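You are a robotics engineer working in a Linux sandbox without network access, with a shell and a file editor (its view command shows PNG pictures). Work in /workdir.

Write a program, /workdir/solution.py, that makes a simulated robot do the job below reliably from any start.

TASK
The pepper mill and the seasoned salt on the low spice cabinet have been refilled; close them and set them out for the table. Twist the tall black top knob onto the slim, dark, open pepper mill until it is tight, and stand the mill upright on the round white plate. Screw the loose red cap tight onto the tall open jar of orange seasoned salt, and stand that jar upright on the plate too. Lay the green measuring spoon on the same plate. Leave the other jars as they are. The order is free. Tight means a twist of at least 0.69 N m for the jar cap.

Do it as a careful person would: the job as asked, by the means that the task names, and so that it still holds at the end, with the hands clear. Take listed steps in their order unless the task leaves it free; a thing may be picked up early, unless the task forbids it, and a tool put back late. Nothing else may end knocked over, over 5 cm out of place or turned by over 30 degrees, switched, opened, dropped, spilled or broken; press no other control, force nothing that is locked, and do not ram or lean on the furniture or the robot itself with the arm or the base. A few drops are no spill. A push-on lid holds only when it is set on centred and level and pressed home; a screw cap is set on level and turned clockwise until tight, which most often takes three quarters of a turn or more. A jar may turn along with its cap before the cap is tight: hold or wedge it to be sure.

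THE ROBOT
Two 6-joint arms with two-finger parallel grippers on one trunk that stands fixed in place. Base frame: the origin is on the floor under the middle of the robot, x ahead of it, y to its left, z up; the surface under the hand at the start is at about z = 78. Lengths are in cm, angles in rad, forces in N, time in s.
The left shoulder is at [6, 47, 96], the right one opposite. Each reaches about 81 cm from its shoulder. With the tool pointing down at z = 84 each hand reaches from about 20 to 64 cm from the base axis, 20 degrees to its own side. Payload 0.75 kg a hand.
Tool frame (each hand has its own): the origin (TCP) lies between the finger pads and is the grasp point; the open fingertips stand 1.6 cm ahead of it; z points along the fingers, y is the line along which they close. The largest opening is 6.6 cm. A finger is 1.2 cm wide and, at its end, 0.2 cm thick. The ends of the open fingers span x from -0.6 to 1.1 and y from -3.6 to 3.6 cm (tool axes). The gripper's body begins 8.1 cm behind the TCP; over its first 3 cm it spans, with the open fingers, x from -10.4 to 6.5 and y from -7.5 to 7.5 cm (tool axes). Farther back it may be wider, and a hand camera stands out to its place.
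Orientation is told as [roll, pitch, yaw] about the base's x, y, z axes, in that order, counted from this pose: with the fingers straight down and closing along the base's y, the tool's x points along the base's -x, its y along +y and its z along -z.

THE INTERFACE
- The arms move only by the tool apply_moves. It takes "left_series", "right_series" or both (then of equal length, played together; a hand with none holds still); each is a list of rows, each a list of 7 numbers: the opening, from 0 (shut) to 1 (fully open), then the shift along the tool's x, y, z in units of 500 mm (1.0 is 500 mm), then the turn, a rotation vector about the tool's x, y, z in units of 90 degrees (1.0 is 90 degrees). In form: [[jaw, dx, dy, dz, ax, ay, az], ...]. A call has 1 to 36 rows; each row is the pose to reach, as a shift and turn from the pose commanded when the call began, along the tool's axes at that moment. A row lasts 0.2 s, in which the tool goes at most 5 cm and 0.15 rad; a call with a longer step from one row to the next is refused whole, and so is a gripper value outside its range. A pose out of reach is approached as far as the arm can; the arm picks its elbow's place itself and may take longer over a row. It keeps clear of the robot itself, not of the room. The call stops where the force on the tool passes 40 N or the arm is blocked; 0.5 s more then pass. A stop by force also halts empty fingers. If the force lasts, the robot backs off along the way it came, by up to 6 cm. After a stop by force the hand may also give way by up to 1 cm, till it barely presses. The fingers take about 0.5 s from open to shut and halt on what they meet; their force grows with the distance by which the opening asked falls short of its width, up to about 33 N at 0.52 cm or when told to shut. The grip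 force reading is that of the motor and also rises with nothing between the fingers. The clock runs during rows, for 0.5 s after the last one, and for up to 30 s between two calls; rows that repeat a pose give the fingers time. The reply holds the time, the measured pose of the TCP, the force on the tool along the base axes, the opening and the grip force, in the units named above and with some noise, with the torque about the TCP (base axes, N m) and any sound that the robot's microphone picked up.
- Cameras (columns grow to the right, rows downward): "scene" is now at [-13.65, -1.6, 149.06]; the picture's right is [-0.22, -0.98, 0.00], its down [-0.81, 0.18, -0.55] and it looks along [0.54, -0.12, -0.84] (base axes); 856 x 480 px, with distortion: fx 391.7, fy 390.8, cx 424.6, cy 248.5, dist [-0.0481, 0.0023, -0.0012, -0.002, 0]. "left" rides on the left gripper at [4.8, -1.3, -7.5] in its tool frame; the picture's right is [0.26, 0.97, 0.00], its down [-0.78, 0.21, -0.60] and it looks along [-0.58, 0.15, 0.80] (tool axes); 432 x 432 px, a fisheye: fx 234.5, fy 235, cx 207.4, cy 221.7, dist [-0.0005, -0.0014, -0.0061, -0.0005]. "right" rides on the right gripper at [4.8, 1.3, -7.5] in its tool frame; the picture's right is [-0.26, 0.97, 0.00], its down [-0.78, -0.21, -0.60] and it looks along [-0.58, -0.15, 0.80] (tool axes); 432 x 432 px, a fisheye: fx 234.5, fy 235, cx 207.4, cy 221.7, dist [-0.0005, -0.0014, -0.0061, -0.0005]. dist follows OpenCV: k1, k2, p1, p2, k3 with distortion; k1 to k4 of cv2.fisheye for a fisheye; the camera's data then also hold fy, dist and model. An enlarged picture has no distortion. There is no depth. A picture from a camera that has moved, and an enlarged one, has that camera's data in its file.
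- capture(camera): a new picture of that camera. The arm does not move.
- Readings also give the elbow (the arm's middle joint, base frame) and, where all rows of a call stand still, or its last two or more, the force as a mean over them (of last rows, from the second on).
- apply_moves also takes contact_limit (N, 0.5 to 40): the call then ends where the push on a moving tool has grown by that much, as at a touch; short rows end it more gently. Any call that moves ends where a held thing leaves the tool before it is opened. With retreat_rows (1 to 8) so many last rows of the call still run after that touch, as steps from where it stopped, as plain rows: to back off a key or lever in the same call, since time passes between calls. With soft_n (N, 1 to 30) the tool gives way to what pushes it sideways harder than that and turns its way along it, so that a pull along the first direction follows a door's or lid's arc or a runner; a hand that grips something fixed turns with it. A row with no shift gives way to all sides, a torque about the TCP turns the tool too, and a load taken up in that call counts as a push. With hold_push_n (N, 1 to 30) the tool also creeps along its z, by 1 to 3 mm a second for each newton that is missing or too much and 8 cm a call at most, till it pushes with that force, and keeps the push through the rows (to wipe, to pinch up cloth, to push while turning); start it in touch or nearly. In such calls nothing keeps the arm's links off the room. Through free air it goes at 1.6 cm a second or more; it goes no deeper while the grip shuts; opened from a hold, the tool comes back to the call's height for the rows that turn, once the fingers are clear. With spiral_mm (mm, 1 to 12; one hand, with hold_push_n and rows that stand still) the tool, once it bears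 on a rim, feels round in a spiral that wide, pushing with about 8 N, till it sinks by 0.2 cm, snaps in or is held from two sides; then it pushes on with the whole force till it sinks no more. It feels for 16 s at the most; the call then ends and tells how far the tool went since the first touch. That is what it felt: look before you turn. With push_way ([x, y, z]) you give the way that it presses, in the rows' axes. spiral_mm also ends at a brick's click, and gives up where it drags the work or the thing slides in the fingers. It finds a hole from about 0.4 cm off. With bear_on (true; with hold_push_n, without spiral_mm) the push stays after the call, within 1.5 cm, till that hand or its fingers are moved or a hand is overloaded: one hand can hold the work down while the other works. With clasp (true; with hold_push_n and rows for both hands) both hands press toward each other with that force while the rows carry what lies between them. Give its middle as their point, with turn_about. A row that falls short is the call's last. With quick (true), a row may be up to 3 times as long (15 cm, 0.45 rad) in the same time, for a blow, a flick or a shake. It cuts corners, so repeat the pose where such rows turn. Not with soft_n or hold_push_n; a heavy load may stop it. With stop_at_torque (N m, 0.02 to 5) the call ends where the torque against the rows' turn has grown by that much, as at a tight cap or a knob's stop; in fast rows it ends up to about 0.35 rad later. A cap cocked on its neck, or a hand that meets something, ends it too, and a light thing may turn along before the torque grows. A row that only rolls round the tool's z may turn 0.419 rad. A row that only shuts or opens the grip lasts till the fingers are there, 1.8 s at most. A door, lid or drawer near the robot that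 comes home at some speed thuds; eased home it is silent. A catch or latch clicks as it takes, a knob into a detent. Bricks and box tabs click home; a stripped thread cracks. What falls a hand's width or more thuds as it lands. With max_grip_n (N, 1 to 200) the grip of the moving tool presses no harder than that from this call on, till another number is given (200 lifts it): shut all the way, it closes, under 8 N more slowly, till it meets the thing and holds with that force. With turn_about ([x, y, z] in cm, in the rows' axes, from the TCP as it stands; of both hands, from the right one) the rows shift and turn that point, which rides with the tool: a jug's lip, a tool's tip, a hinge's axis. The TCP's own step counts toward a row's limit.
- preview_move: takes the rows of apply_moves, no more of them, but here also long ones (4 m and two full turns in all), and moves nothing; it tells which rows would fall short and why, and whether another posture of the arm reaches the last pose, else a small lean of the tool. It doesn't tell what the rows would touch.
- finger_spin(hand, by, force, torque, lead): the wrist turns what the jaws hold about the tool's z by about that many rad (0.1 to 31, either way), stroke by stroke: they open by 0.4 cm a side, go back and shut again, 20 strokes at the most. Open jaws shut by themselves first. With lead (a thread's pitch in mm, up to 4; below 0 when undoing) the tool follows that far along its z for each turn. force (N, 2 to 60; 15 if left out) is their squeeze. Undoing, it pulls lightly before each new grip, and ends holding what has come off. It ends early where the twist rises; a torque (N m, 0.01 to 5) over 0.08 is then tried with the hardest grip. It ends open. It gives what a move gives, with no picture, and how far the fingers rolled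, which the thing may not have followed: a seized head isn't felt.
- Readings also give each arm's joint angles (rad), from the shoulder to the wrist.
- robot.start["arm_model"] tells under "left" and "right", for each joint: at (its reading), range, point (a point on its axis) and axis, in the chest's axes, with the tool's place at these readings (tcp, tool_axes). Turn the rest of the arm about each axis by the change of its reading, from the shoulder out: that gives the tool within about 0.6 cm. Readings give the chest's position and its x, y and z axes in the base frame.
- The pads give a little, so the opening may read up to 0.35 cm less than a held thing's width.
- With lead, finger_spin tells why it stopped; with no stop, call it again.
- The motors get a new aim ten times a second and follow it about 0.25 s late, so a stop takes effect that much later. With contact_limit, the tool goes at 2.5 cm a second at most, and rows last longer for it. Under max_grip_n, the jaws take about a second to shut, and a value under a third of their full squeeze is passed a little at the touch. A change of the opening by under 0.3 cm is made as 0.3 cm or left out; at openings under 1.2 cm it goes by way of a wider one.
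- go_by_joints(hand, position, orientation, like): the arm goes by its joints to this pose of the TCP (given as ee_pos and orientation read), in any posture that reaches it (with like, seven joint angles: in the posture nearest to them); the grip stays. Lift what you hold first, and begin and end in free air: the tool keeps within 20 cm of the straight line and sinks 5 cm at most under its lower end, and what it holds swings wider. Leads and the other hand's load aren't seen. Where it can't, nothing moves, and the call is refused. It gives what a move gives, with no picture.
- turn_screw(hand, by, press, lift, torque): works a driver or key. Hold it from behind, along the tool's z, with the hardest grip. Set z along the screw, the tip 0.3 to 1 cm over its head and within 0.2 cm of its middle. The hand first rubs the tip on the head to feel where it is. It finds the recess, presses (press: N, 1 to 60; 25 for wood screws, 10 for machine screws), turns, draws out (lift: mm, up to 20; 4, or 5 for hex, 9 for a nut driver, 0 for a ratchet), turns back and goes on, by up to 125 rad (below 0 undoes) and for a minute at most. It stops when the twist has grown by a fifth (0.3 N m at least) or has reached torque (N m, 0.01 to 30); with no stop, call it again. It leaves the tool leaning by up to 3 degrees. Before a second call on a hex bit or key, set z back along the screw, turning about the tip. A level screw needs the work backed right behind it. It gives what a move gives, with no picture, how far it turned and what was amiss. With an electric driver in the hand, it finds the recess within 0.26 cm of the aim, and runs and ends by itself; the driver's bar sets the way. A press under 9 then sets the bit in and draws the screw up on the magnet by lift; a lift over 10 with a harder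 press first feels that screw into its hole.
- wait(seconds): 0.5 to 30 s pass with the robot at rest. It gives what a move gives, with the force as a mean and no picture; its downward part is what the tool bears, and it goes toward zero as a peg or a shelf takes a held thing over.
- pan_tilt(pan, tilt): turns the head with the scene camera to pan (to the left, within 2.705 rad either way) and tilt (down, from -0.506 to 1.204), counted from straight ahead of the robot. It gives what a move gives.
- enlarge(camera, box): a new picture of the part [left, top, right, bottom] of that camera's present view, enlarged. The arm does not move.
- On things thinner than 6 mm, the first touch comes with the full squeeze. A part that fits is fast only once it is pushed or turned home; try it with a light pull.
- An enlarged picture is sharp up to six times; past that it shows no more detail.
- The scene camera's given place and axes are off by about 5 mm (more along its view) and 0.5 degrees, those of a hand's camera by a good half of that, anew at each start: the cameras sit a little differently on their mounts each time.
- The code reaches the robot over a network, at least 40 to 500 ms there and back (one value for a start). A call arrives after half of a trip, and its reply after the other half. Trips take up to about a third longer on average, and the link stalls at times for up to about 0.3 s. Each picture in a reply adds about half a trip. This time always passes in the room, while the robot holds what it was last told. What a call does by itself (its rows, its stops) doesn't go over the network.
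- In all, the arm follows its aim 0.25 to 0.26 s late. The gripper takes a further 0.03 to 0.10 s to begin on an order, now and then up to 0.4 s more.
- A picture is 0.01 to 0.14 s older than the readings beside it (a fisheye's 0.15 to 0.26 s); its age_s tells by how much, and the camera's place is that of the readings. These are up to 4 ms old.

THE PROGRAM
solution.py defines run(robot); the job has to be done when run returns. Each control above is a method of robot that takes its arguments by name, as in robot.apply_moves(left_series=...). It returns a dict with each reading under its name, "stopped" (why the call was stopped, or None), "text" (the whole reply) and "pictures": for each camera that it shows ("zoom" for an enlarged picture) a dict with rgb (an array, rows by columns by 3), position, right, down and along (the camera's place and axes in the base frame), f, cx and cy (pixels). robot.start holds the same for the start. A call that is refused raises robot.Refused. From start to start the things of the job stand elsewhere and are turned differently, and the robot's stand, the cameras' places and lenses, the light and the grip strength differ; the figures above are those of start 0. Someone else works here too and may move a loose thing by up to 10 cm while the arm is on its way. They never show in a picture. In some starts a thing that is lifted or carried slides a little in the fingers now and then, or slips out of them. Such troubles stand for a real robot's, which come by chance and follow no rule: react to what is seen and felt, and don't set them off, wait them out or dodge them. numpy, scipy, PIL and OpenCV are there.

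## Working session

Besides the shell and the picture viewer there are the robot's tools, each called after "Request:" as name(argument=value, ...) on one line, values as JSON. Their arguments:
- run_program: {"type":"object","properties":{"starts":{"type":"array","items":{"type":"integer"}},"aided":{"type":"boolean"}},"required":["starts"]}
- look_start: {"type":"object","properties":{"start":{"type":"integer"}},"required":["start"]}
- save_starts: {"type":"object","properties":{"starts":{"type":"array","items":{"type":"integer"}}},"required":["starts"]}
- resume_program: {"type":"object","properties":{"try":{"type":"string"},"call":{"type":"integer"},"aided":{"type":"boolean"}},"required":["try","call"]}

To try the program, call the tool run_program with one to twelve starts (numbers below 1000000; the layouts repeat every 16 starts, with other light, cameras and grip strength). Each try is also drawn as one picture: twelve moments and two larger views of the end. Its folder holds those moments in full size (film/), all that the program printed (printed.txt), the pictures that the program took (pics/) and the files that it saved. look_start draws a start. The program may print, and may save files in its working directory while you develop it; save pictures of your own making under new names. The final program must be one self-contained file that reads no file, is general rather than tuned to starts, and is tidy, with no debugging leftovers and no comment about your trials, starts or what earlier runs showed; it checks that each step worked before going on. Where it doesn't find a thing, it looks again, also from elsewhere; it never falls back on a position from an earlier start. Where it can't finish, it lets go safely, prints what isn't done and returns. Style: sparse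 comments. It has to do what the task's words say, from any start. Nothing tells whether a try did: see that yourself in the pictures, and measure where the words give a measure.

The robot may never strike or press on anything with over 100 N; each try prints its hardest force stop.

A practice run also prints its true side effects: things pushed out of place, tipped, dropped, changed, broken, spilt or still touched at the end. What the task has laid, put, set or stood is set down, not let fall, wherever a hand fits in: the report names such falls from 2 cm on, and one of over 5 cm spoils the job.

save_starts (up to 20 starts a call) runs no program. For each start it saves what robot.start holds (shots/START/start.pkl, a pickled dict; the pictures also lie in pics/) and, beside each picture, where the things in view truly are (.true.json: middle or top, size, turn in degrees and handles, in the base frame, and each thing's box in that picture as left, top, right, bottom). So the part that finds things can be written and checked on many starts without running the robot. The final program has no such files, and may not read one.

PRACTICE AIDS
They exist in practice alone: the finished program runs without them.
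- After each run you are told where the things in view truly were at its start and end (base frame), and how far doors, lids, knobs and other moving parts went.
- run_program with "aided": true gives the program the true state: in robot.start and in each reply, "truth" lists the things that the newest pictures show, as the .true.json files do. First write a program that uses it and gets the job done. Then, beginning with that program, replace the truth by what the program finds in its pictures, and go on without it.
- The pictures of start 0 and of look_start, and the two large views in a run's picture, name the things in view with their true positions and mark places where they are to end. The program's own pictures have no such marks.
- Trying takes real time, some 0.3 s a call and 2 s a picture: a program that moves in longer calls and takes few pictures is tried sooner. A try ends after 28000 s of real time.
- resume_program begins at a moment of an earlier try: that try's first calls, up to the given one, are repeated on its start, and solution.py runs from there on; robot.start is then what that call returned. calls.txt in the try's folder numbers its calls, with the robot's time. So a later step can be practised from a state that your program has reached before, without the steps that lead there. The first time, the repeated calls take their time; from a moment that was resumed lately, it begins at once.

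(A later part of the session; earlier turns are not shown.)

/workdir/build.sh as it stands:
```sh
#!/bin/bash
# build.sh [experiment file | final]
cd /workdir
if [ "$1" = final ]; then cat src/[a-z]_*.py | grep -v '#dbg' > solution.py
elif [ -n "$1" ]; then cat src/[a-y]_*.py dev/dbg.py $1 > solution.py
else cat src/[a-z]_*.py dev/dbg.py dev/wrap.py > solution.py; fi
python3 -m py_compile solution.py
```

```bash
cd /workdir && cat src/f_plan.py src/g_look.py src/h_job.py dev/e7.py dev/dbg.py
```

```text
# ----------------------------------------------------------------- planning

PAD = np.array([0.15, 0.0, 0.7])
YAWS = np.arange(0, 360, 15) * DEG
AWAY = 7.0
BASES = np.array([[6.0, 47.0, 88.0, 10.0], [6.0, -47.0, 88.0, 10.0]])


def parked(side):
    return np.array([20.0, -34.0 * SIDE[side], 113.0]), tool_axes(0.0)


def pinch(point, yaw, pitch):
    """The tool's pose with the middle of its pads at a point."""
    R = tool_axes(yaw, pitch)
    return point - R @ PAD, R


def gap_between(balls, others):
    return (norm(balls[..., None, :3] - others[:, :3]) - others[:, 3]).min(-1) - balls[..., 3]


def cheapest(options):
    return min(options, key=lambda option: option[0], default=(np.inf, None))


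class Planner:
    """Rates poses and finds ways for one arm, with a given opening and load, while the other stands still."""

    def __init__(self, world, arm, opening, load=None, grip=None, other=None):
        self.world, self.arm = world, arm
        self.hand = hand_balls(arm.side, opening)
        self.bare = len(self.hand)
        self.moving = [load] if load else []
        if load:
            self.hand = np.vstack([self.hand, placed(grip, load.balls)])
        self.other = arm.partner.balls if other is None else other

    def slack(self, path, touching=None):
        """The least room at each of these joint readings; the fingers and the load may touch one thing."""
        balls = np.array([arm_balls(self.arm, q, self.hand) for q in path])
        floor, rest = self.world.room(balls, self.moving + [touching])
        if touching:
            floor[:, :N_FINGER_BALLS] += np.where(floor[:, :N_FINGER_BALLS] > -0.8, 3, 0)
            floor[:, self.bare:len(self.hand)] = 9
            if touching in self.world.standing(self.moving):
                palm = balls[:, N_FINGER_BALLS:self.bare]
                rest[:, 0] = np.minimum(rest[:, 0], (touching.distance(palm[..., :3]) - palm[..., 3]).min(1) - 0.3)
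        robot = np.minimum(gap_between(balls, self.other).min(1) - 1.5, gap_between(balls[:, :-8], BASES).min(1))
        return np.minimum(np.minimum(floor, rest).min(1), robot)

    def rate(self, poses, touching):
        """The cost of working at these poses: it grows in tight room and in awkward postures."""
        path = [self.arm.joints(pose) for pose in poses]
        if any(q is None for q in path):
            return np.inf
        path = np.array(path)
        if np.abs(path - path[0]).max() > 1.3 or np.abs(path[:, 4]).min() < 0.12:
            return np.inf
        slack = self.slack(path, touching).min()
        if slack < 0:
            return np.inf
        return (max(2 - slack, 0) ** 2 + 8 * max(1.1 - path[:, 2].min(), 0) + 0.7 * np.abs(path[:, 3]).max() ** 2
                + 0.1 * np.abs(path[:, 5]).max() + 6 * max(0.4 - np.abs(path[:, 4]).min(), 0))

    def leg(self, a, b, level):
        if not level:
            return [a] + self.arm.between(a, b, 2.0)
        path = self.arm.line(self.arm.pose_at(a), self.arm.pose_at(b), 1.5)
        return None if path is None or np.abs(np.diff([a] + path, axis=0)).max() > 0.45 else [a] + path

    def route(self, goal, level=False):
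        """Legs from where the arm is to a pose, by way of random poses if need be; level keeps the load upright."""
        arm, start = self.arm, self.arm.pose
        nodes = [arm.q, arm.joints(goal)]
        if nodes[1] is None:
            return None
        end_slack, rng, legs = self.slack(nodes), np.random.default_rng(0), {}

        def free(path, want):
            places = np.array([forward(arm.side, q)[0] for q in path])
            ends = np.stack([norm(places - forward(arm.side, q)[0]) + 8 * np.abs(np.array(path) - q).max(1) for q in nodes[:2]], 1)
            return (self.slack(path) >= np.minimum(want, (end_slack - 0.2 + 0.25 * want * np.maximum(ends - 2, 0)).min(1))).all()

        for count, want, rise in ((0, 1.5, 0), (14, 1.5, 2), (40, 1.0, 8), (60, 0.3, 14), (120, 0.0, 24)):
            for _ in range(6 * count):
                t = np.clip(rng.uniform(-0.3, 1.3), 0, 1)
                p, R = blend(start, goal, t)
                p = p + rng.normal(size=3) * [1, 1, 0] * rng.uniform(0, 10) + rng.uniform(0, rise if level else 24) * UP
                R = rz(rng.normal() * 0.4) @ R if level else R @ rot(rng.normal(size=3) * rng.uniform(0, 0.4))
                q = arm.joints((p, R))
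                if len(nodes) < count and q is not None and self.slack([q])[0] > want:
                    nodes.append(q)
            places = np.array([np.r_[forward(arm.side, q)[0], 8 * q] for q in nodes])
            lengths = norm(places[:, None] - places) + 4
            for _ in range(4 * count + 1):
                before = dijkstra(np.where([[legs.get((i, j, want), 1) is None for j in range(len(nodes))] for i in range(len(nodes))], 0, lengths),
                                  indices=0, return_predecessors=True)[1]
                if before[1] < 0:
                    break
                chain = [1]
                while chain[0]:
                    chain.insert(0, before[chain[0]])
                for i, j in zip(chain, chain[1:]):
                    if (i, j, want) not in legs:
                        path = self.leg(nodes[i], nodes[j], level)
                        legs[i, j, want] = path if path and free(path, want) else None
                    if legs[i, j, want] is None:
                        break
                else:
                    return [legs[i, j, want] for i, j in zip(chain, chain[1:])]
        return None


# ---------------------------------------------------- moving about and looking

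SURVEY_POSES = [((28, 12, 105), 0, 90, 0), ((28, 10, 105), 0, 90, -80), ((32, 4, 106), -58, 65, 40),
                ((42, -8, 109), -57, 25, 160), ((32, 10, 110), -55, 5, 160), ((33, 14, 106), -50, 80, 110),
                ((45, 20, 106), 10, 80, 0)]
MIDDLE = np.array([40.0, -6.0, TABLE + 3])
STANDING = np.array([1, 1, 1e-3, 1e-4, 1e-4, 1e-4])
RESTING = np.array([1, 1, 0.3, 0.03, 0.03, 0.2])
IN_HAND = np.array([0.6, 0.1, 0.6, 0.01, 0.2, 1e-4])


class Scout:
    """Moves the arms about safely and keeps the world up to date."""

    def __init__(self, robot):
        self.rig, self.world = Rig(robot), World()
        self.arms = list(self.rig.arms.values())

    def planner(self, arm):
        load = arm.load
        return Planner(self.world, arm, arm.reading("opening"), load, load and load.grip)

    def travel(self, arm, pose):
        legs = self.planner(arm).route(pose, level=isinstance(arm.load, Vessel) and not arm.load.tight)
        if legs is None:
            raise Trouble(f"no free way for the {arm.side} hand")
        note('route', arm.side, pose[0], len(legs))  #dbg
        path = [q for leg in legs for q in leg[1:] + leg[-1:]]
        stopped = arm.follow(path, 2.2 if arm.load else 3.0)
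        self.check_load(arm)
        if stopped:
            raise Trouble(f"the {arm.side} arm was stopped: {stopped}")

    def check_load(self, arm):
        thing = arm.load
        if thing and arm.reading("opening") < 1.2 * thing.radius - 0.2:
            arm.load = thing.hand = thing.pose = None
            raise Trouble(f"the {thing.name} slipped out of the {arm.side} hand")

    def park(self, arm):
        if arm.miss(parked(arm.side)) > 3:
            self.travel(arm, parked(arm.side))

    def sight(self, view):
        return Sight(view, np.vstack([arm.balls for arm in self.arms]))

    def scene_sight(self, point, times):
        view = self.rig.true_scene(self.rig.zoom(point, times))
        keep('scene', self, view)  #dbg
        return self.sight(view)

    def hand_sight(self, arm):
        view, q = self.rig.hand_picture(arm)
        view = view.posed(*true_camera(arm.side, q, view, arm.errors))
        keep(arm.side, self, view)  #dbg
        return self.sight(view)

    def survey_poses(self, arm):
        s = -SIDE[arm.side]
        return [(np.array([x, s * y, z], float), tool_axes(s * yaw * DEG, pitch * DEG, s * roll * DEG))
                for (x, y, z), yaw, pitch, roll in SURVEY_POSES]

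    def calibrate(self):
        rig = self.rig
        for arm in self.arms:
            self.park(arm)
        rig.aim_head(0.0, 0.95)
        rig.make_chart([rig.zoom([40, -5, TABLE], 2.2), rig.zoom([33, 10, TABLE], 3.8), rig.zoom([33, -16, TABLE], 3.8)])
        for arm in self.arms:
            for pose in self.survey_poses(arm):
                self.travel(arm, pose)
                rig.sight(arm, *rig.hand_picture(arm))
            self.park(arm)
        fits = rig.calibrate()
        note('calibration', np.array(fits))  #dbg

    def unhidden(self, sights, thing):
        balls = self.world.balls(but=[thing])
        balls += [ball for arm in self.arms if arm.load not in (None, thing)
                  for ball in placed(compose(arm.pose, arm.load.grip), arm.load.balls)]
        return [sight.behind(balls) for sight in sights]

    def refit(self, thing, sights, pose, reach=0.8):
        on_top = thing is self.world.plate or self.world.ground(pose[0], thing.radius) == TABLE
        loose = STANDING if on_top and pose[1][2, 2] > 0.999 else RESTING
        if thing is self.world.spoon:
            loose = np.maximum(loose, [0, 0, 0, 0, 0, 0.2])
        return fit(sights, thing.parts, pose, loose, reach=reach, about=thing.height / 2)

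    def find(self, thing, sights):
        """Look for a thing where it was, then anywhere. True if seen, None if its place is hidden."""
        world, sights = self.world, self.unhidden(sights, thing)
        hidden = False
        if thing.pose is not None:
            pose, share, sought = self.refit(thing, sights, thing.pose)
            note('  refit', thing.name, pose[0], 'moved', pose[0] - thing.pose[0], f'{share:.2f}', sought)  #dbg
            if share > 0.4 and sought > 15:
                thing.pose = pose
                return True
            hidden = sought <= 15
        spots = SPOTS[::7] if thing is world.plate else np.c_[SPOTS[:, :2], world.ground(SPOTS)]
        if world.edge.any():
            spots = spots[(world.lookup(world.edge, spots)[0] > 0)]
        if thing is world.spoon:
            stances = [[(rz(a), 0) for a in np.arange(0, 360, 6) * DEG]]
        else:
            lying = [(rz(a) @ ry(np.pi / 2), thing.radius * UP - thing.height / 2 * heading(a)) for a in np.arange(0, 360, 10) * DEG]
            stances = [[(np.eye(3), 0)]] + [lying] * (thing is not world.plate and world.edge.any())
        for turns in stances:
            for score, pose in search(sights, thing.parts, spots, turns)[:2]:
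                pose, share, sought = self.refit(thing, sights, pose, 1.0)
                score = likeness(sights, thing.parts, pose[0][None], pose[1])[0]
                note('  search', thing.name, pose[0], pose[1][:, 2], f'{score:.2f} {share:.2f}', sought)  #dbg
                if score > 0.3 and share > 0.42 and sought > 15:
                    thing.pose = pose
                    return True
        return None if hidden else False

    def survey(self):
        """With the hands parked, find every loose thing; where one isn't seen, look with the hands too."""
        world = self.world
        for arm in self.arms:
            self.park(arm)
        scene = self.scene_sight(MIDDLE, 1.8)
        missing = [thing for thing in world.things if self.find(thing, [scene]) is False]
        sights = [scene]
        for arm, pose in [(arm, self.survey_poses(arm)[i]) for i in (0, 6, 2, 5) for arm in self.arms]:
            if not missing:
                break
            world.expect_anything()
            self.travel(arm, pose)
            sights.append(self.hand_sight(arm))
            self.park(arm)
            missing = [thing for thing in missing if not self.find(thing, sights)]
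        for thing in missing:
            thing.pose = None
        world.map_clutter(scene.view)

    def confirm(self, arm, thing):
        """A close look at a thing that the hand is about to work on; gives how far off it was."""
        before = thing.pose
        sight = self.hand_sight(arm)
        if not self.find(thing, [sight]) and not self.find(thing, [sight, self.scene_sight(before[0], 3)]):
            raise Trouble(f"the {thing.name} isn't where it was")
        if norm(thing.pose[0] - before[0]) > 1.2 or angle_between(thing.pose[1][:, 2], before[1][:, 2]) > 0.2:
            raise Trouble(f"the {thing.name} has moved")
        return compose(thing.pose, invert(before))

    def measure_grip(self, arm, sights):
        """See how the held thing lies in the fingers now."""
        thing, tool = arm.load, arm.pose
        sights = self.unhidden(sights, thing)
        about = (-thing.grip[0] + PAD) @ thing.grip[1][:, 2]
        pose, share, sought = compose(tool, thing.grip), 0, 0
        for reach in (1.2, 0.5):
            pose, share, sought = fit(sights, thing.parts, pose, IN_HAND, tool[1], reach, about)
        grip = compose(invert(tool), pose)
        note('  grip', thing.name, grip[0], 'change', grip[0] - thing.grip[0], 'turn', rotvec(grip[1] @ thing.grip[1].T) / DEG, f'{share:.2f}', sought)  #dbg
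        if share > 0.3:
            thing.grip = grip
        return share > 0.3


# ------------------------------------------------------------------ the job

def opening_for(thing):
    return min(2 * thing.radius + 2.0, FULL_OPENING)


class Job(Scout):

    def best_pinch(self, arm, thing, point, pitch, frame=(np.zeros(3), np.eye(3)), yaws=YAWS):
        """The cheapest way to have the pads at a point, given in a frame, with a free way there and back."""
        planner = Planner(self.world, arm, opening_for(thing))
        poses = [compose(frame, pinch(point, yaw, pitch)) for yaw in yaws]
        return cheapest((planner.rate([pose, backed(pose, AWAY / 2), backed(pose, AWAY)], thing)
                         + 30 * pose[1][2, 1] ** 2, pose) for pose in poses)

    def grasp(self, arm, thing, pose):
        arm.jaws(opening_for(thing))
        self.travel(arm, backed(pose, AWAY))
        pose = compose(self.confirm(arm, thing), pose)
        arm.reach(backed(pose, 3), 1.5, 0.2)
        arm.reach(pose, 1.0)
        note('grasp', thing.name, 'miss', arm.pose[0] - pose[0])  #dbg
        width = arm.jaws(0)
        note('  width', width, truth_of(self, thing))  #dbg
        if not -0.6 < width - 2 * thing.radius < 0.4:
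            arm.jaws(opening_for(thing))
            raise Trouble(f"the {thing.name} wasn't caught")
        p, R = compose(invert(arm.pose), thing.pose)
        middle = p + R[:, 2] * ((PAD - p) @ R[:, 2]) * (thing is not self.world.spoon)
        arm.load, thing.hand, thing.grip = thing, arm, (p - [0, middle[1], 0], R)

    def release(self, arm, way=None):
        thing = arm.load
        thing.pose = compose(arm.pose, thing.grip)
        arm.load = thing.hand = None
        arm.jaws(opening_for(thing))
        arm.go(backed(arm.pose, AWAY), 1.2)

    # --- setting a top on its vessel

    def plan_capping(self, arm, top, vessel, pitch):
        height = (top.height - 1.0) * UP if top is self.world.cap else 1.9 * UP
        pick_cost, pick = self.best_pinch(arm, top, height, pitch, top.pose)
        if pick_cost == np.inf:
            return np.inf, None
        grip = compose(invert(pick), top.pose)
        empty, loaded = Planner(self.world, arm, opening_for(top)), Planner(self.world, arm, 2 * top.radius, top, grip)
        options = []
        for yaw in YAWS:
            on = pinch(vessel.pose[0] + vessel.seat * UP + height, yaw, pitch)
            over = shifted(on, (vessel.height - vessel.seat + 1) * UP)
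            aside = shifted(over, 2 * UP + heading(yaw) * 4.0 * np.sin(pitch) ** 4)
            cost = empty.rate([on, over, backed(on, AWAY)], vessel)
            if cost < np.inf:
                options.append((cost + loaded.rate([over, aside], vessel), (on, aside)))
        cost, poses = cheapest(options)
        return pick_cost + cost + 3 * np.cos(pitch), (arm, pick, poses)

    def bring_top(self, top, vessel):
        cost, plan = cheapest(self.plan_capping(arm, top, vessel, pitch * DEG) for arm in self.arms for pitch in (90, 75, 60, 45))
        if plan is None:
            raise Trouble(f"no hand reaches both the {top.name} and the {vessel.name}")
        arm, pick, (on, aside) = plan
        note('capping', arm.side, f'{cost:.1f}', 'pitch', np.arcsin(-on[1][2, 2]) / DEG, arm.joints(on))  #dbg
        self.grasp(arm, top, pick)
        arm.go(shifted(arm.pose, 3 * UP), 1.2, settle=0)
        self.travel(arm, aside)
        return arm, on, aside
def run(robot):
    try: main(robot)
    finally: dump()
def insert(job, arm, top, vessel, on, aside, tilt):
    sight = job.hand_sight(arm)
    job.measure_grip(arm, [sight]); job.find(vessel, [sight])
    R = turn_onto((on[1] @ top.grip[1])[:, 2], UP) @ on[1] @ top.grip[1]
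    rim = vessel.pose[0] + vessel.height * UP
    def tool(off, lean=0.0):
        side = on[1][:, 1]
        return compose((rim + off[0] * side + off[1] * UP, rot(np.cross(UP, side) * lean) @ R), invert(top.grip))
    def err(): return compose(arm.pose, top.grip)[0] - rim
    depth = vessel.height - vessel.seat
    if not tilt:
        arm.reach(tool((0, 1.5)), 1.0, 0.1); arm.reach(tool((0, 0.3)), 0.5, 0.05)
        note('   over', err(), truth_of(job, top, vessel))
        arm.go(tool((0, -0.8)), 0.25); note('   ', err())
    else:
        arm.reach(tool((0.5, 1.5), tilt), 1.0, 0.1); arm.reach(tool((0.5, 0.05), tilt), 0.5, 0.08)
        note('   over', err(), truth_of(job, top, vessel))
        arm.go(tool((-0.15, -0.1), tilt), 0.2); note('   ', err())
        arm.go(tool((-0.1, -0.7), 0.3 * tilt), 0.2); note('   ', err())
    ok = err()[2] < -0.35
    if ok:
        arm.go(tool((0, -depth - 0.1)), 0.3); ok = err()[2] < -depth + 0.6
    note('RESULT', top.name, 'tilt', round(tilt / DEG), 'ok' if ok else 'FAIL', err(), state(arm), truth_of(job, top, vessel))
    p = arm.pose
    arm.go(turned(shifted(p, (1.5 - err()[2]) * UP), rz(0.25), rim), 0.4)
    note('   lifted', truth_of(job, top, vessel))
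    arm.reach(aside, 1.5, 0.3)
def main(robot):
    job = Job(robot); W = job.world
    job.calibrate(); job.survey()
    for top, vessel in ((W.cap, W.jar), (W.knob, W.mill)):
        home = top.pose
        arm, on, aside = job.bring_top(top, vessel)
        for k in range(6): insert(job, arm, top, vessel, on, aside, (k % 2) * 12 * DEG)
        cost, pose = job.best_pinch(arm, top, home[0] + [0, 0, 2.0 if top is W.knob else 1.4], np.arcsin(-on[1][2, 2]))
        job.travel(arm, shifted(pose, 3 * UP)); arm.reach(pose); job.release(arm); job.survey()


import pickle, time
np.set_printoptions(precision=2, suppress=True, linewidth=220)
LOG = []
AIDED = []
def note(*a): print(*a, flush=True)
def keep(tag, job, view):
    r = job.rig.readings
    LOG.append(dict(tag=tag, view=dict(view.__dict__), t=r['t'], balls=np.vstack([a.balls for a in job.arms]), tools={a.side: a.pose for a in job.arms},
                    poses={t.name: compose(t.hand.pose, t.grip) if t.hand else t.pose for t in job.world.things}, truth=r.get('truth')))
def dump(): pickle.dump(LOG, open('log.pkl', 'wb'))
NAMES = {'peppercorns jar': 'pepper mill', 'seasoned salt jar': 'salt jar', 'dinner plate': 'plate', 'teaspoon measure': 'spoon'}
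def truths(job):
    if 'truth' not in job.rig.robot.start: return {}
    out = {}
    for t in job.rig.call('capture', camera='scene').get('truth', []):
        n = t['name']
        if n == 'jar cap' and t['centre'][1] > -30 + 0 * t['centre'][0]: n = {(51, 23): 'red cap', (50, 23): 'red cap', (33, 36): 'knob'}.get((int(round(10 * t['size'][0])), int(round(10 * t['size'][2]))), 'other')
        out[NAMES.get(n, n)] = t
    return out
def truth_of(job, *things):
    T = truths(job)
    return ' | '.join(f"{t.name} {T[t.name]['centre']} yaw {T[t.name]['yaw']:.0f} tilt {T[t.name]['tilt']}" for t in things if t.name in T)
def state(arm):
    p, R = arm.pose
    return f"{arm.side} p {p} yaw {bearing(-R[:,0] + R[:,2])/DEG:.0f} F {arm.reading('force')} Tz {arm.reading('ft_torque')[2]} o {arm.reading('opening')}"
```

```bash
cd /workdir && sed -i 's/\[lying\] \* (thing is not world.plate and world.edge.any())/[lying] * bool(thing is not world.plate and world.edge.any())/' src/g_look.py && ./build.sh dev/e7.py && cat dev/common.py dev/t10.py && cat shots/4/pics/000_scene.true.json | head -c 3000
```

```text
import json,pickle,glob,sys
from PIL import Image
for f in sorted(glob.glob('/workdir/src/[a-z]_*.py')): exec(compile(open(f).read(),f,'exec'))
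np.set_printoptions(precision=2,suppress=True,linewidth=200)
def loadpic(path):
    d=json.load(open(path+'.json')); d['rgb']=np.array(Image.open(path+'.png').convert('RGB')); return View(d)
def asview(d):
    v=object.__new__(View); v.__dict__.update(d); return v
def save(im,name='dev/z.png'): Image.fromarray(np.clip(im,0,255).astype('uint8')).save(name)
def loadrun(name):
    L=pickle.load(open(f'/workdir/runs/{name}/log.pkl','rb'))
    for l in L: l['view']=asview(l['view'])
    return L
def truthof(r):
    out={}
    for t in r['truth']:
        n=t['name']
        if n=='jar cap': n={51:'cap',50:'cap',33:'knob'}.get(int(round(10*t['size'][0])),'other')
        out[{'peppercorns jar':'mill','seasoned salt jar':'salt','dinner plate':'plate','teaspoon measure':'spoon'}.get(n,n)]=t
    return out
def montage(ims,cols,scale=1):
    ims=[cv2.resize(np.clip(i,0,255).astype('uint8'),None,fx=scale,fy=scale,interpolation=cv2.INTER_AREA) for i in ims]
    ims=[i if i.ndim==3 else np.dstack([i]*3) for i in ims]
    h=max(i.shape[0] for i in ims); w=max(i.shape[1] for i in ims)
    out=np.zeros((h*((len(ims)+cols-1)//cols),w*cols,3),'uint8')
    for k,i in enumerate(ims): out[k//cols*h:k//cols*h+i.shape[0],k%cols*w:k%cols*w+i.shape[1]]=i
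    return out
S9=[0,1,2,3,5,7,9,11,12,15]
exec(open('dev/common.py').read())
class FakeArm:
    def __init__(s,side,errors): s.side=side; s.errors=errors
    pose_at=Arm.pose_at
def sights_of(L):
    err=[l for l in L if l['tag']=='scene'][0]['errors']; out=[]
    for l in L:
        balls=[arm_balls(FakeArm(s,err[s]), l['q'] if l.get('side')==s else np.delete(l['r'][f'{s}_joint angles'],2), hand_balls(s,6.6)) for s in SIDE]
        S=Sight(l['view'],np.vstack(balls)); S.tag=l['tag']; out.append(S)
    return out
def draw(S,parts,pose,pad=20,size=300,reach=0.15):
    im=S.view.rgb.copy(); P=[];E=[]
    for part in parts:
        _,px,n,sc,ok=(a[0] for a in outline_in(S,part,pose[0][None],pose[1])); P+=list(px[ok]); E+=list(edges(S,part,pose,reach)[2])
    if len(P)<5: return None
    P=np.array(P); c=(P.min(0)+P.max(0))/2; h=np.ptp(P,axis=0).max()/2*1.25+4; k=size/(2*h)
    im=im*np.where(S.depth<900,0.75,1)[...,None]+np.where(S.depth<900,25,0)[...,None]*np.array([0,0.3,1])
    im=cv2.warpAffine(im.astype('uint8'),np.array([[k,0,(h-c[0])*k],[0,k,(h-c[1])*k]]),(size,size),flags=cv2.INTER_CUBIC)
    for p in P: cv2.circle(im,tuple(np.round((p-c+h)*k).astype(int).tolist()),2,(0,255,255),-1)
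    for p in E: cv2.circle(im,tuple(np.round((p-c+h)*k).astype(int).tolist()),1,(255,255,0),-1)
    return im
def truth_start(s):
    T={}
    for f in sorted(glob.glob(f'shots/{s%16}/pics/*.true.json')):
        d=json.load(open(f)); d=d if isinstance(d,list) else d.get('things',d)
        T.update({k:v for k,v in truthof({'truth':[t for t in d if t['name']!='jar cap' or t['centre'][2]<81]}).items()})
    return T
{"time_s": 0.0, "things": [{"name": "peppercorns jar", "centre": [25.9, -10.2, 84.2], "size": [3.7, 3.7, 12.4], "yaw": 71.0, "tilt": 0, "foot_top_z": [78.0, 90.4], "box": [456, 244, 477, 287]}, {"name": "dinner plate", "centre": [51.0, -5.0, 79.2], "size": [27.0, 26.6, 2.5], "yaw": -90.0, "tilt": 0, "foot_top_z": [78.0, 80.5], "box": [385, 155, 489, 233]}, {"name": "seasoned salt jar", "centre": [40.2, 13.9, 86.4], "size": [5.6, 5.5, 16.8], "yaw": 32.0, "tilt": 0, "foot_top_z": [78.0, 94.8], "box": [339, 175, 373, 240]}, {"name": "teaspoon measure", "centre": [24.6, -24.9, 78.4], "size": [12.2, 2.8, 1.5], "yaw": 100.0, "tilt": 6, "foot_top_z": [76.9, 79.8], "handles": [[25.0, -27.2, 78.6]], "box": [505, 276, 557, 292]}, {"name": "jar cap", "centre": [45.0, -27.0, 93.5], "size": [3.8, 3.8, 2.3], "yaw": -72.0, "tilt": 0, "foot_top_z": [92.3, 94.6], "box": [530, 159, 549, 179]}, {"name": "meat tenderizer jar", "centre": [45.0, -27.0, 86.1], "size": [4.2, 4.1, 16.3], "yaw": -72.0, "tilt": 0, "foot_top_z": [78.0, 94.3], "box": [516, 171, 546, 220]}, {"name": "spray cap", "centre": [27.0, -39.0, 97.0], "size": [6.0, 5.9, 4.6], "yaw": -75.0, "tilt": 0, "foot_top_z": [94.7, 99.3], "box": [606, 202, 649, 241]}, {"name": "jar cap", "centre": [53.0, -30.4, 94.5], "size": [5.4, 5.4, 2.3], "yaw": -72.0, "tilt": 0, "foot_top_z": [93.3, 95.6], "box": [541, 131, 561, 153]}, {"name":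 "jar cap", "centre": [27.0, -3.0, 79.8], "size": [3.3, 3.3, 3.6], "yaw": -90.0, "tilt": 0, "foot_top_z": [78.0, 81.6], "box": [425, 262, 440, 284]}, {"name": "jar cap", "centre": [43.0, -41.8, 97.0], "size": [7.8, 7.7, 2.3], "yaw": -72.0, "tilt": 0, "foot_top_z": [95.8, 98.1], "box": [593, 146, 635, 179]}, {"name": "ranch mix box", "centre": [62.1, -23.3, 103.3], "size": [4.3, 1.4, 6.2], "yaw": -90.0, "tilt": 0, "foot_top_z": [100.2, 106.4], "box": [520, 79, 528, 97]}, {"name": "jar cap", "centre": [28.0, 12.0, 79.1], "size": [5.1, 5.0, 2.3], "yaw": -90.0, "tilt": 0, "foot_top_z": [78.0, 80.3], "box": [353, 260, 377, 284]}, {"name": "garlic powder jar", "centre": [63.7, -18.7, 105.6], "size": [4.5, 4.4, 10.9], "yaw": -57.0, "tilt": 0, "foot_top_z": [100.2, 111.1], "box": [489, 56, 495, 67]}, {"name": "jar cap", "centre": [63.7, -18.7, 110.3], "size": [4.0, 4.0, 2.3], "yaw": -57.0, "tilt": 0, "foot_top_z": [109.1, 111.4], "box": [492, 40, 501, 59]}, {"name": "cooking spray can", "centre": [27.0, -39.0, 88.0], "size": [5.9, 5.9, 20.1], "yaw": -75.0, "tilt": 0, "foot_top_z": [78.0, 98.1], "box": [576, 222, 634, 284]}, {"name": "bay leaves jar", "centre": [63.7, -5.6, 106.0], "size": [4.5, 4.4, 11.6], "yaw": -48.0, "tilt": 0, "foot_top_z": [100.2, 111.8], "box": [430, 53, 451, 97]}]}
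```

Request:
run_program(starts=[13,4], aided=true)

```text
start 13: the program crashed; ended at 382 s after 187 calls; force stops 1, the hardest at 45 N; side effects: seasoned salt/cap is still touched; picture: runs/011_start13/film.png
truly, at the start (base frame, cm): peppercorns jar middle [34.1, -1.2, 84.2], turned 102.0 degrees; dinner plate middle [51.0, 0.0, 79.2], turned -90.0 degrees; seasoned salt jar middle [37.9, 20.1, 86.4], turned 167.0 degrees; teaspoon measure middle [34.6, -21.9, 78.4], turned 17.0 degrees; jar cap middle [45.0, -22.0, 93.5], turned -72.0 degrees; spray cap middle [27.0, -34.0, 97.0], turned -75.0 degrees; jar cap middle [27.0, 2.0, 79.8], turned -90.0 degrees; meat tenderizer jar middle [45.0, -22.0, 86.1], turned -72.0 degrees; jar cap middle [28.0, 17.0, 79.1], turned -90.0 degrees; jar cap middle [53.0, -25.4, 94.5], turned -72.0 degrees; cooking spray can middle [27.0, -34.0, 88.0], turned -75.0 degrees; jar cap middle [43.0, -36.8, 97.0], turned -72.0 degrees; onion salt jar middle [63.7, 10.1, 120.5], turned -52.0 degrees; jar cap middle [30.0, -38.9, 89.5], turned -72.0 degrees; ranch mix box middle [62.1, -18.3, 103.3], turned -90.0 degrees; garlic powder jar middle [63.7, -13.7, 105.6], turned -57.0 degrees
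truly, at the end (base frame, cm): peppercorns jar middle [34.1, -1.2, 84.2], turned 102.0 degrees; dinner plate middle [51.0, 0.0, 79.2], turned -90.0 degrees; seasoned salt jar middle [37.2, 16.0, 86.7], turned 161.0 degrees; teaspoon measure middle [34.6, -21.9, 78.4], turned 17.0 degrees; jar cap middle [36.5, 15.6, 94.6], turned -5.0 degrees; spray cap middle [27.0, -34.0, 97.0], turned -75.0 degrees; jar cap middle [27.0, 2.0, 79.8], turned -90.0 degrees; jar cap middle [30.0, -38.9, 89.5], turned -72.0 degrees; cooking spray can middle [27.0, -34.0, 88.0], turned -75.0 degrees; jar cap middle [43.0, -36.8, 97.0], turned -72.0 degrees; celery salt jar middle [63.7, 5.0, 106.0], turned -45.0 degrees; jar cap middle [33.0, -43.0, 85.7], turned -72.0 degrees; popcorn salt jar middle [30.0, -38.9, 84.1], turned -72.0 degrees; bay leaves jar middle [63.7, -0.6, 106.0], turned -48.0 degrees; jar cap middle [63.7, 5.0, 111.1], turned -45.0 degrees; jar cap middle [45.0, -22.0, 93.5], turned -72.0 degrees
3.1] yaw -178 tilt 1
  grip red cap [ 0.24 -0.08  1.97] change [-0.01  0.    0.04] turn [-0.01 -0.15 -0.  ] 0.82 28
  refit salt jar [41.15  9.67 80.49] moved [-0.01  0.03 -0.15] 0.40 40
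  search salt jar [40.22 17.51 78.  ] [0. 0. 1.] 0.20 0.31 8
  search salt jar [37.23 23.   80.86] [ 0.49 -0.87 -0.  ] 0.38 0.26 22
  search salt jar [37.97 22.95 80.85] [ 0.4  -0.91 -0.  ] 0.34 0.44 20
   over [0.07 0.02 0.3 ] red cap [38.8, 22.2, 99.1] yaw 2 tilt 1 | salt jar [38.9, 22.2, 91.2] yaw 168 tilt 0
    [-0.06  0.1  -0.9 ]
RESULT red cap tilt 0 ok [ 0.07  0.1  -1.83] left p [38.28 22.92 97.79] yaw -45 F [1.9, -2.0, 5.0] Tz -0.03 o 4.86 red cap [38.8, 22.3, 97.0] yaw 2 tilt 1 | salt jar [38.9, 22.4, 89.1] yaw 168 tilt 1
   lifted red cap [38.7, 22.3, 100.3] yaw 16 tilt 1 | salt jar [38.8, 22.3, 92.3] yaw -178 tilt 1
  grip red cap [ 0.27 -0.    1.99] change [0.03 0.07 0.03] turn [-0.04  0.39 -0.  ] 0.82 28
  refit salt jar [37.17 22.56 80.85] moved [-0.79 -0.39 -0.  ] 0.30 22
  search salt jar [39.17 13.62 78.  ] [-0. -0.  1.] 0.07 0.14 24
  search salt jar [37.64 22.61 80.79] [ 0.46 -0.89  0.  ] 0.35 0.35 21
  search salt jar [40.55  9.57 80.73] [0.02 1.   0.01] 0.38 0.52 39
   over [0.33 0.39 0.  ] red cap [41.7, 9.3, 98.6] yaw 2 tilt 12 | salt jar [40.5, 8.1, 90.8] yaw 168 tilt 12
    [-0.21 -0.11 -0.04]
    [-0.01  0.08 -0.78]
RESULT red cap tilt 12 ok [-0.12  0.05 -1.85] left p [40.65  9.44 97.68] yaw -45 F [19.1, -19.5, 5.8] Tz -0.03 o 4.86 red cap [41.0, 8.8, 96.8] yaw 2 tilt 0 | salt jar [41.0, 8.7, 88.9] yaw 168 tilt 0
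   lifted red cap [40.9, 8.8, 100.8] yaw 16 tilt 1 | salt jar [41.1, 8.7, 92.9] yaw -177 tilt 1
route left [27.37 17.35 83.1 ] 1
Traceback (most recent call last):
  File "solution.py", line 1257, in run
    try: main(robot)
         ~~~~^^^^^^^
  File "solution.py", line 1294, in main
    job.travel(arm, shifted(pose, 3 * UP)); arm.reach(pose); job.release(arm); job.survey()
    ~~~~~~~~~~^^^^^^^^^^^^^^^^^^^^^^^^^^^^
  File "solution.py", line 1029, in travel
    raise Trouble(f"the {arm.side} arm was stopped: {stopped}")
<run_path>.Trouble: the left arm was stopped: stopped in row 8 (left hand): the force on the tool passed its limit at 45 N (the readings are from after the stop); the commanded pose is now the measured one

start 4: the program crashed; ended at 340 s after 170 calls; force stops 1, the hardest at 41 N; side effects: seasoned salt/cap is still touched; picture: runs/011_start4/film.png
truly, at the start (base frame, cm): peppercorns jar middle [25.9, -10.2, 84.2], turned 71.0 degrees; dinner plate middle [51.0, -5.0, 79.2], turned -90.0 degrees; seasoned salt jar middle [40.2, 13.9, 86.4], turned 32.0 degrees; teaspoon measure middle [24.6, -24.9, 78.4], turned 100.0 degrees; jar cap middle [45.0, -27.0, 93.5], turned -72.0 degrees; meat tenderizer jar middle [45.0, -27.0, 86.1], turned -72.0 degrees; spray cap middle [27.0, -39.0, 97.0], turned -75.0 degrees; jar cap middle [53.0, -30.4, 94.5], turned -72.0 degrees; jar cap middle [27.0, -3.0, 79.8], turned -90.0 degrees; jar cap middle [43.0, -41.8, 97.0], turned -72.0 degrees; ranch mix box middle [62.1, -23.3, 103.3], turned -90.0 degrees; jar cap middle [28.0, 12.0, 79.1], turned -90.0 degrees; garlic powder jar middle [63.7, -18.7, 105.6], turned -57.0 degrees; jar cap middle [63.7, -18.7, 110.3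], turned -57.0 degrees; cooking spray can middle [27.0, -39.0, 88.0], turned -75.0 degrees; bay leaves jar middle [63.7, -5.6, 106.0], turned -48.0 degrees
truly, at the end (base frame, cm): peppercorns jar middle [25.9, -10.2, 84.2], turned 71.0 degrees; dinner plate middle [51.0, -5.0, 79.2], turned -90.0 degrees; seasoned salt jar middle [23.9, 10.7, 87.1], turned 30.0 degrees; teaspoon measure middle [24.6, -24.9, 78.4], turned 100.0 degrees; jar cap middle [26.3, 11.2, 94.6], turned 156.0 degrees; spray cap middle [27.0, -39.0, 97.0], turned -75.0 degrees; jar cap middle [27.0, -3.0, 79.8], turned -90.0 degrees; jar cap middle [30.0, -43.9, 89.5], turned -72.0 degrees; cooking spray can middle [27.0, -39.0, 88.0], turned -75.0 degrees; jar cap middle [43.0, -41.8, 97.0], turned -72.0 degrees; popcorn salt jar middle [30.0, -43.9, 84.1], turned -72.0 degrees; jar cap middle [45.0, -27.0, 93.5], turned -72.0 degrees; jar cap middle [33.0, -48.0, 85.7], turned -72.0 degrees; steak seasoning jar middle [43.0, -41.8, 87.9], turned -72.0 degrees; jar cap middle [53.0, -30.4, 94.5], turned -72.0 degrees; meat tenderizer jar middle [45.0, -27.0, 86.1], turned -72.0 degrees
[36.4, 9.3, 95.7] yaw 180 tilt 13 | salt jar [35.1, 10.6, 88.0] yaw 32 tilt 13
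    [-0.03  0.09 -0.73]
    [-0.04  0.27 -0.87]
RESULT red cap tilt 12 ok [ 0.01  0.09 -1.67] left p [36.44  9.21 95.23] yaw -135 F [16.2, -18.1, 2.7] Tz 0.01 o 4.85 red cap [35.9, 9.9, 94.3] yaw 179 tilt 1 | salt jar [35.9, 9.9, 86.4] yaw 31 tilt 1
   lifted red cap [35.8, 9.8, 98.1] yaw -167 tilt 0 | salt jar [35.8, 9.8, 90.2] yaw 45 tilt 0
  grip red cap [-0.12 -0.06  2.12] change [0.04 0.03 0.03] turn [-0.01  0.33 -0.  ] 0.85 28
  refit salt jar [36.51  9.25 78.  ] moved [ 0.08 -0.01 -0.  ] 0.56 22
   over [-0.11 -0.06 -0.02] red cap [35.9, 9.7, 96.0] yaw 179 tilt 1 | salt jar [35.7, 9.7, 88.1] yaw 31 tilt 1
    [-0.04  0.06 -0.78]
RESULT red cap tilt 0 ok [ 0.02 -0.04 -1.7 ] left p [36.49  9.07 95.23] yaw -135 F [6.4, -6.9, 13.0] Tz 0.0 o 4.85 red cap [36.0, 9.7, 94.3] yaw 179 tilt 1 | salt jar [35.9, 9.7, 86.4] yaw 31 tilt 1
   lifted red cap [36.0, 9.7, 97.2] yaw -167 tilt 1 | salt jar [36.0, 9.7, 89.3] yaw 46 tilt 1
  grip red cap [-0.2  -0.05  2.18] change [-0.08  0.01  0.05] turn [-0.03 -0.03 -0.  ] 0.84 27
  refit salt jar [36.55  9.23 78.  ] moved [ 0.04 -0.02 -0.  ] 0.52 22
   over [ 0.37 -0.32  0.06] red cap [36.7, 9.3, 96.1] yaw 180 tilt 13 | salt jar [35.4, 10.4, 88.4] yaw 32 tilt 13
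    [ 0.05  0.16 -0.31]
    [-0.08  0.07 -0.7 ]
RESULT red cap tilt 12 ok [-0.01  0.04 -1.76] left p [36.56  9.18 95.22] yaw -135 F [15.7, -20.1, 1.8] Tz 0.01 o 4.85 red cap [36.0, 9.8, 94.3] yaw 179 tilt 1 | salt jar [35.9, 9.9, 86.4] yaw 31 tilt 1
   lifted red cap [35.9, 9.7, 98.2] yaw -167 tilt 0 | salt jar [35.9, 9.7, 90.3] yaw 45 tilt 0
route left [28.37 11.64 83.1 ] 3
Traceback (most recent call last):
  File "solution.py", line 1257, in run
    try: main(robot)
         ~~~~^^^^^^^
  File "solution.py", line 1294, in main
    job.travel(arm, shifted(pose, 3 * UP)); arm.reach(pose); job.release(arm); job.survey()
    ~~~~~~~~~~^^^^^^^^^^^^^^^^^^^^^^^^^^^^
  File "solution.py", line 1029, in travel
    raise Trouble(f"the {arm.side} arm was stopped: {stopped}")
<run_path>.Trouble: the left arm was stopped: stopped in row 23 (left hand): the force on the tool passed its limit at 41 N (the readings are from after the stop); the commanded pose is now the measured one
```

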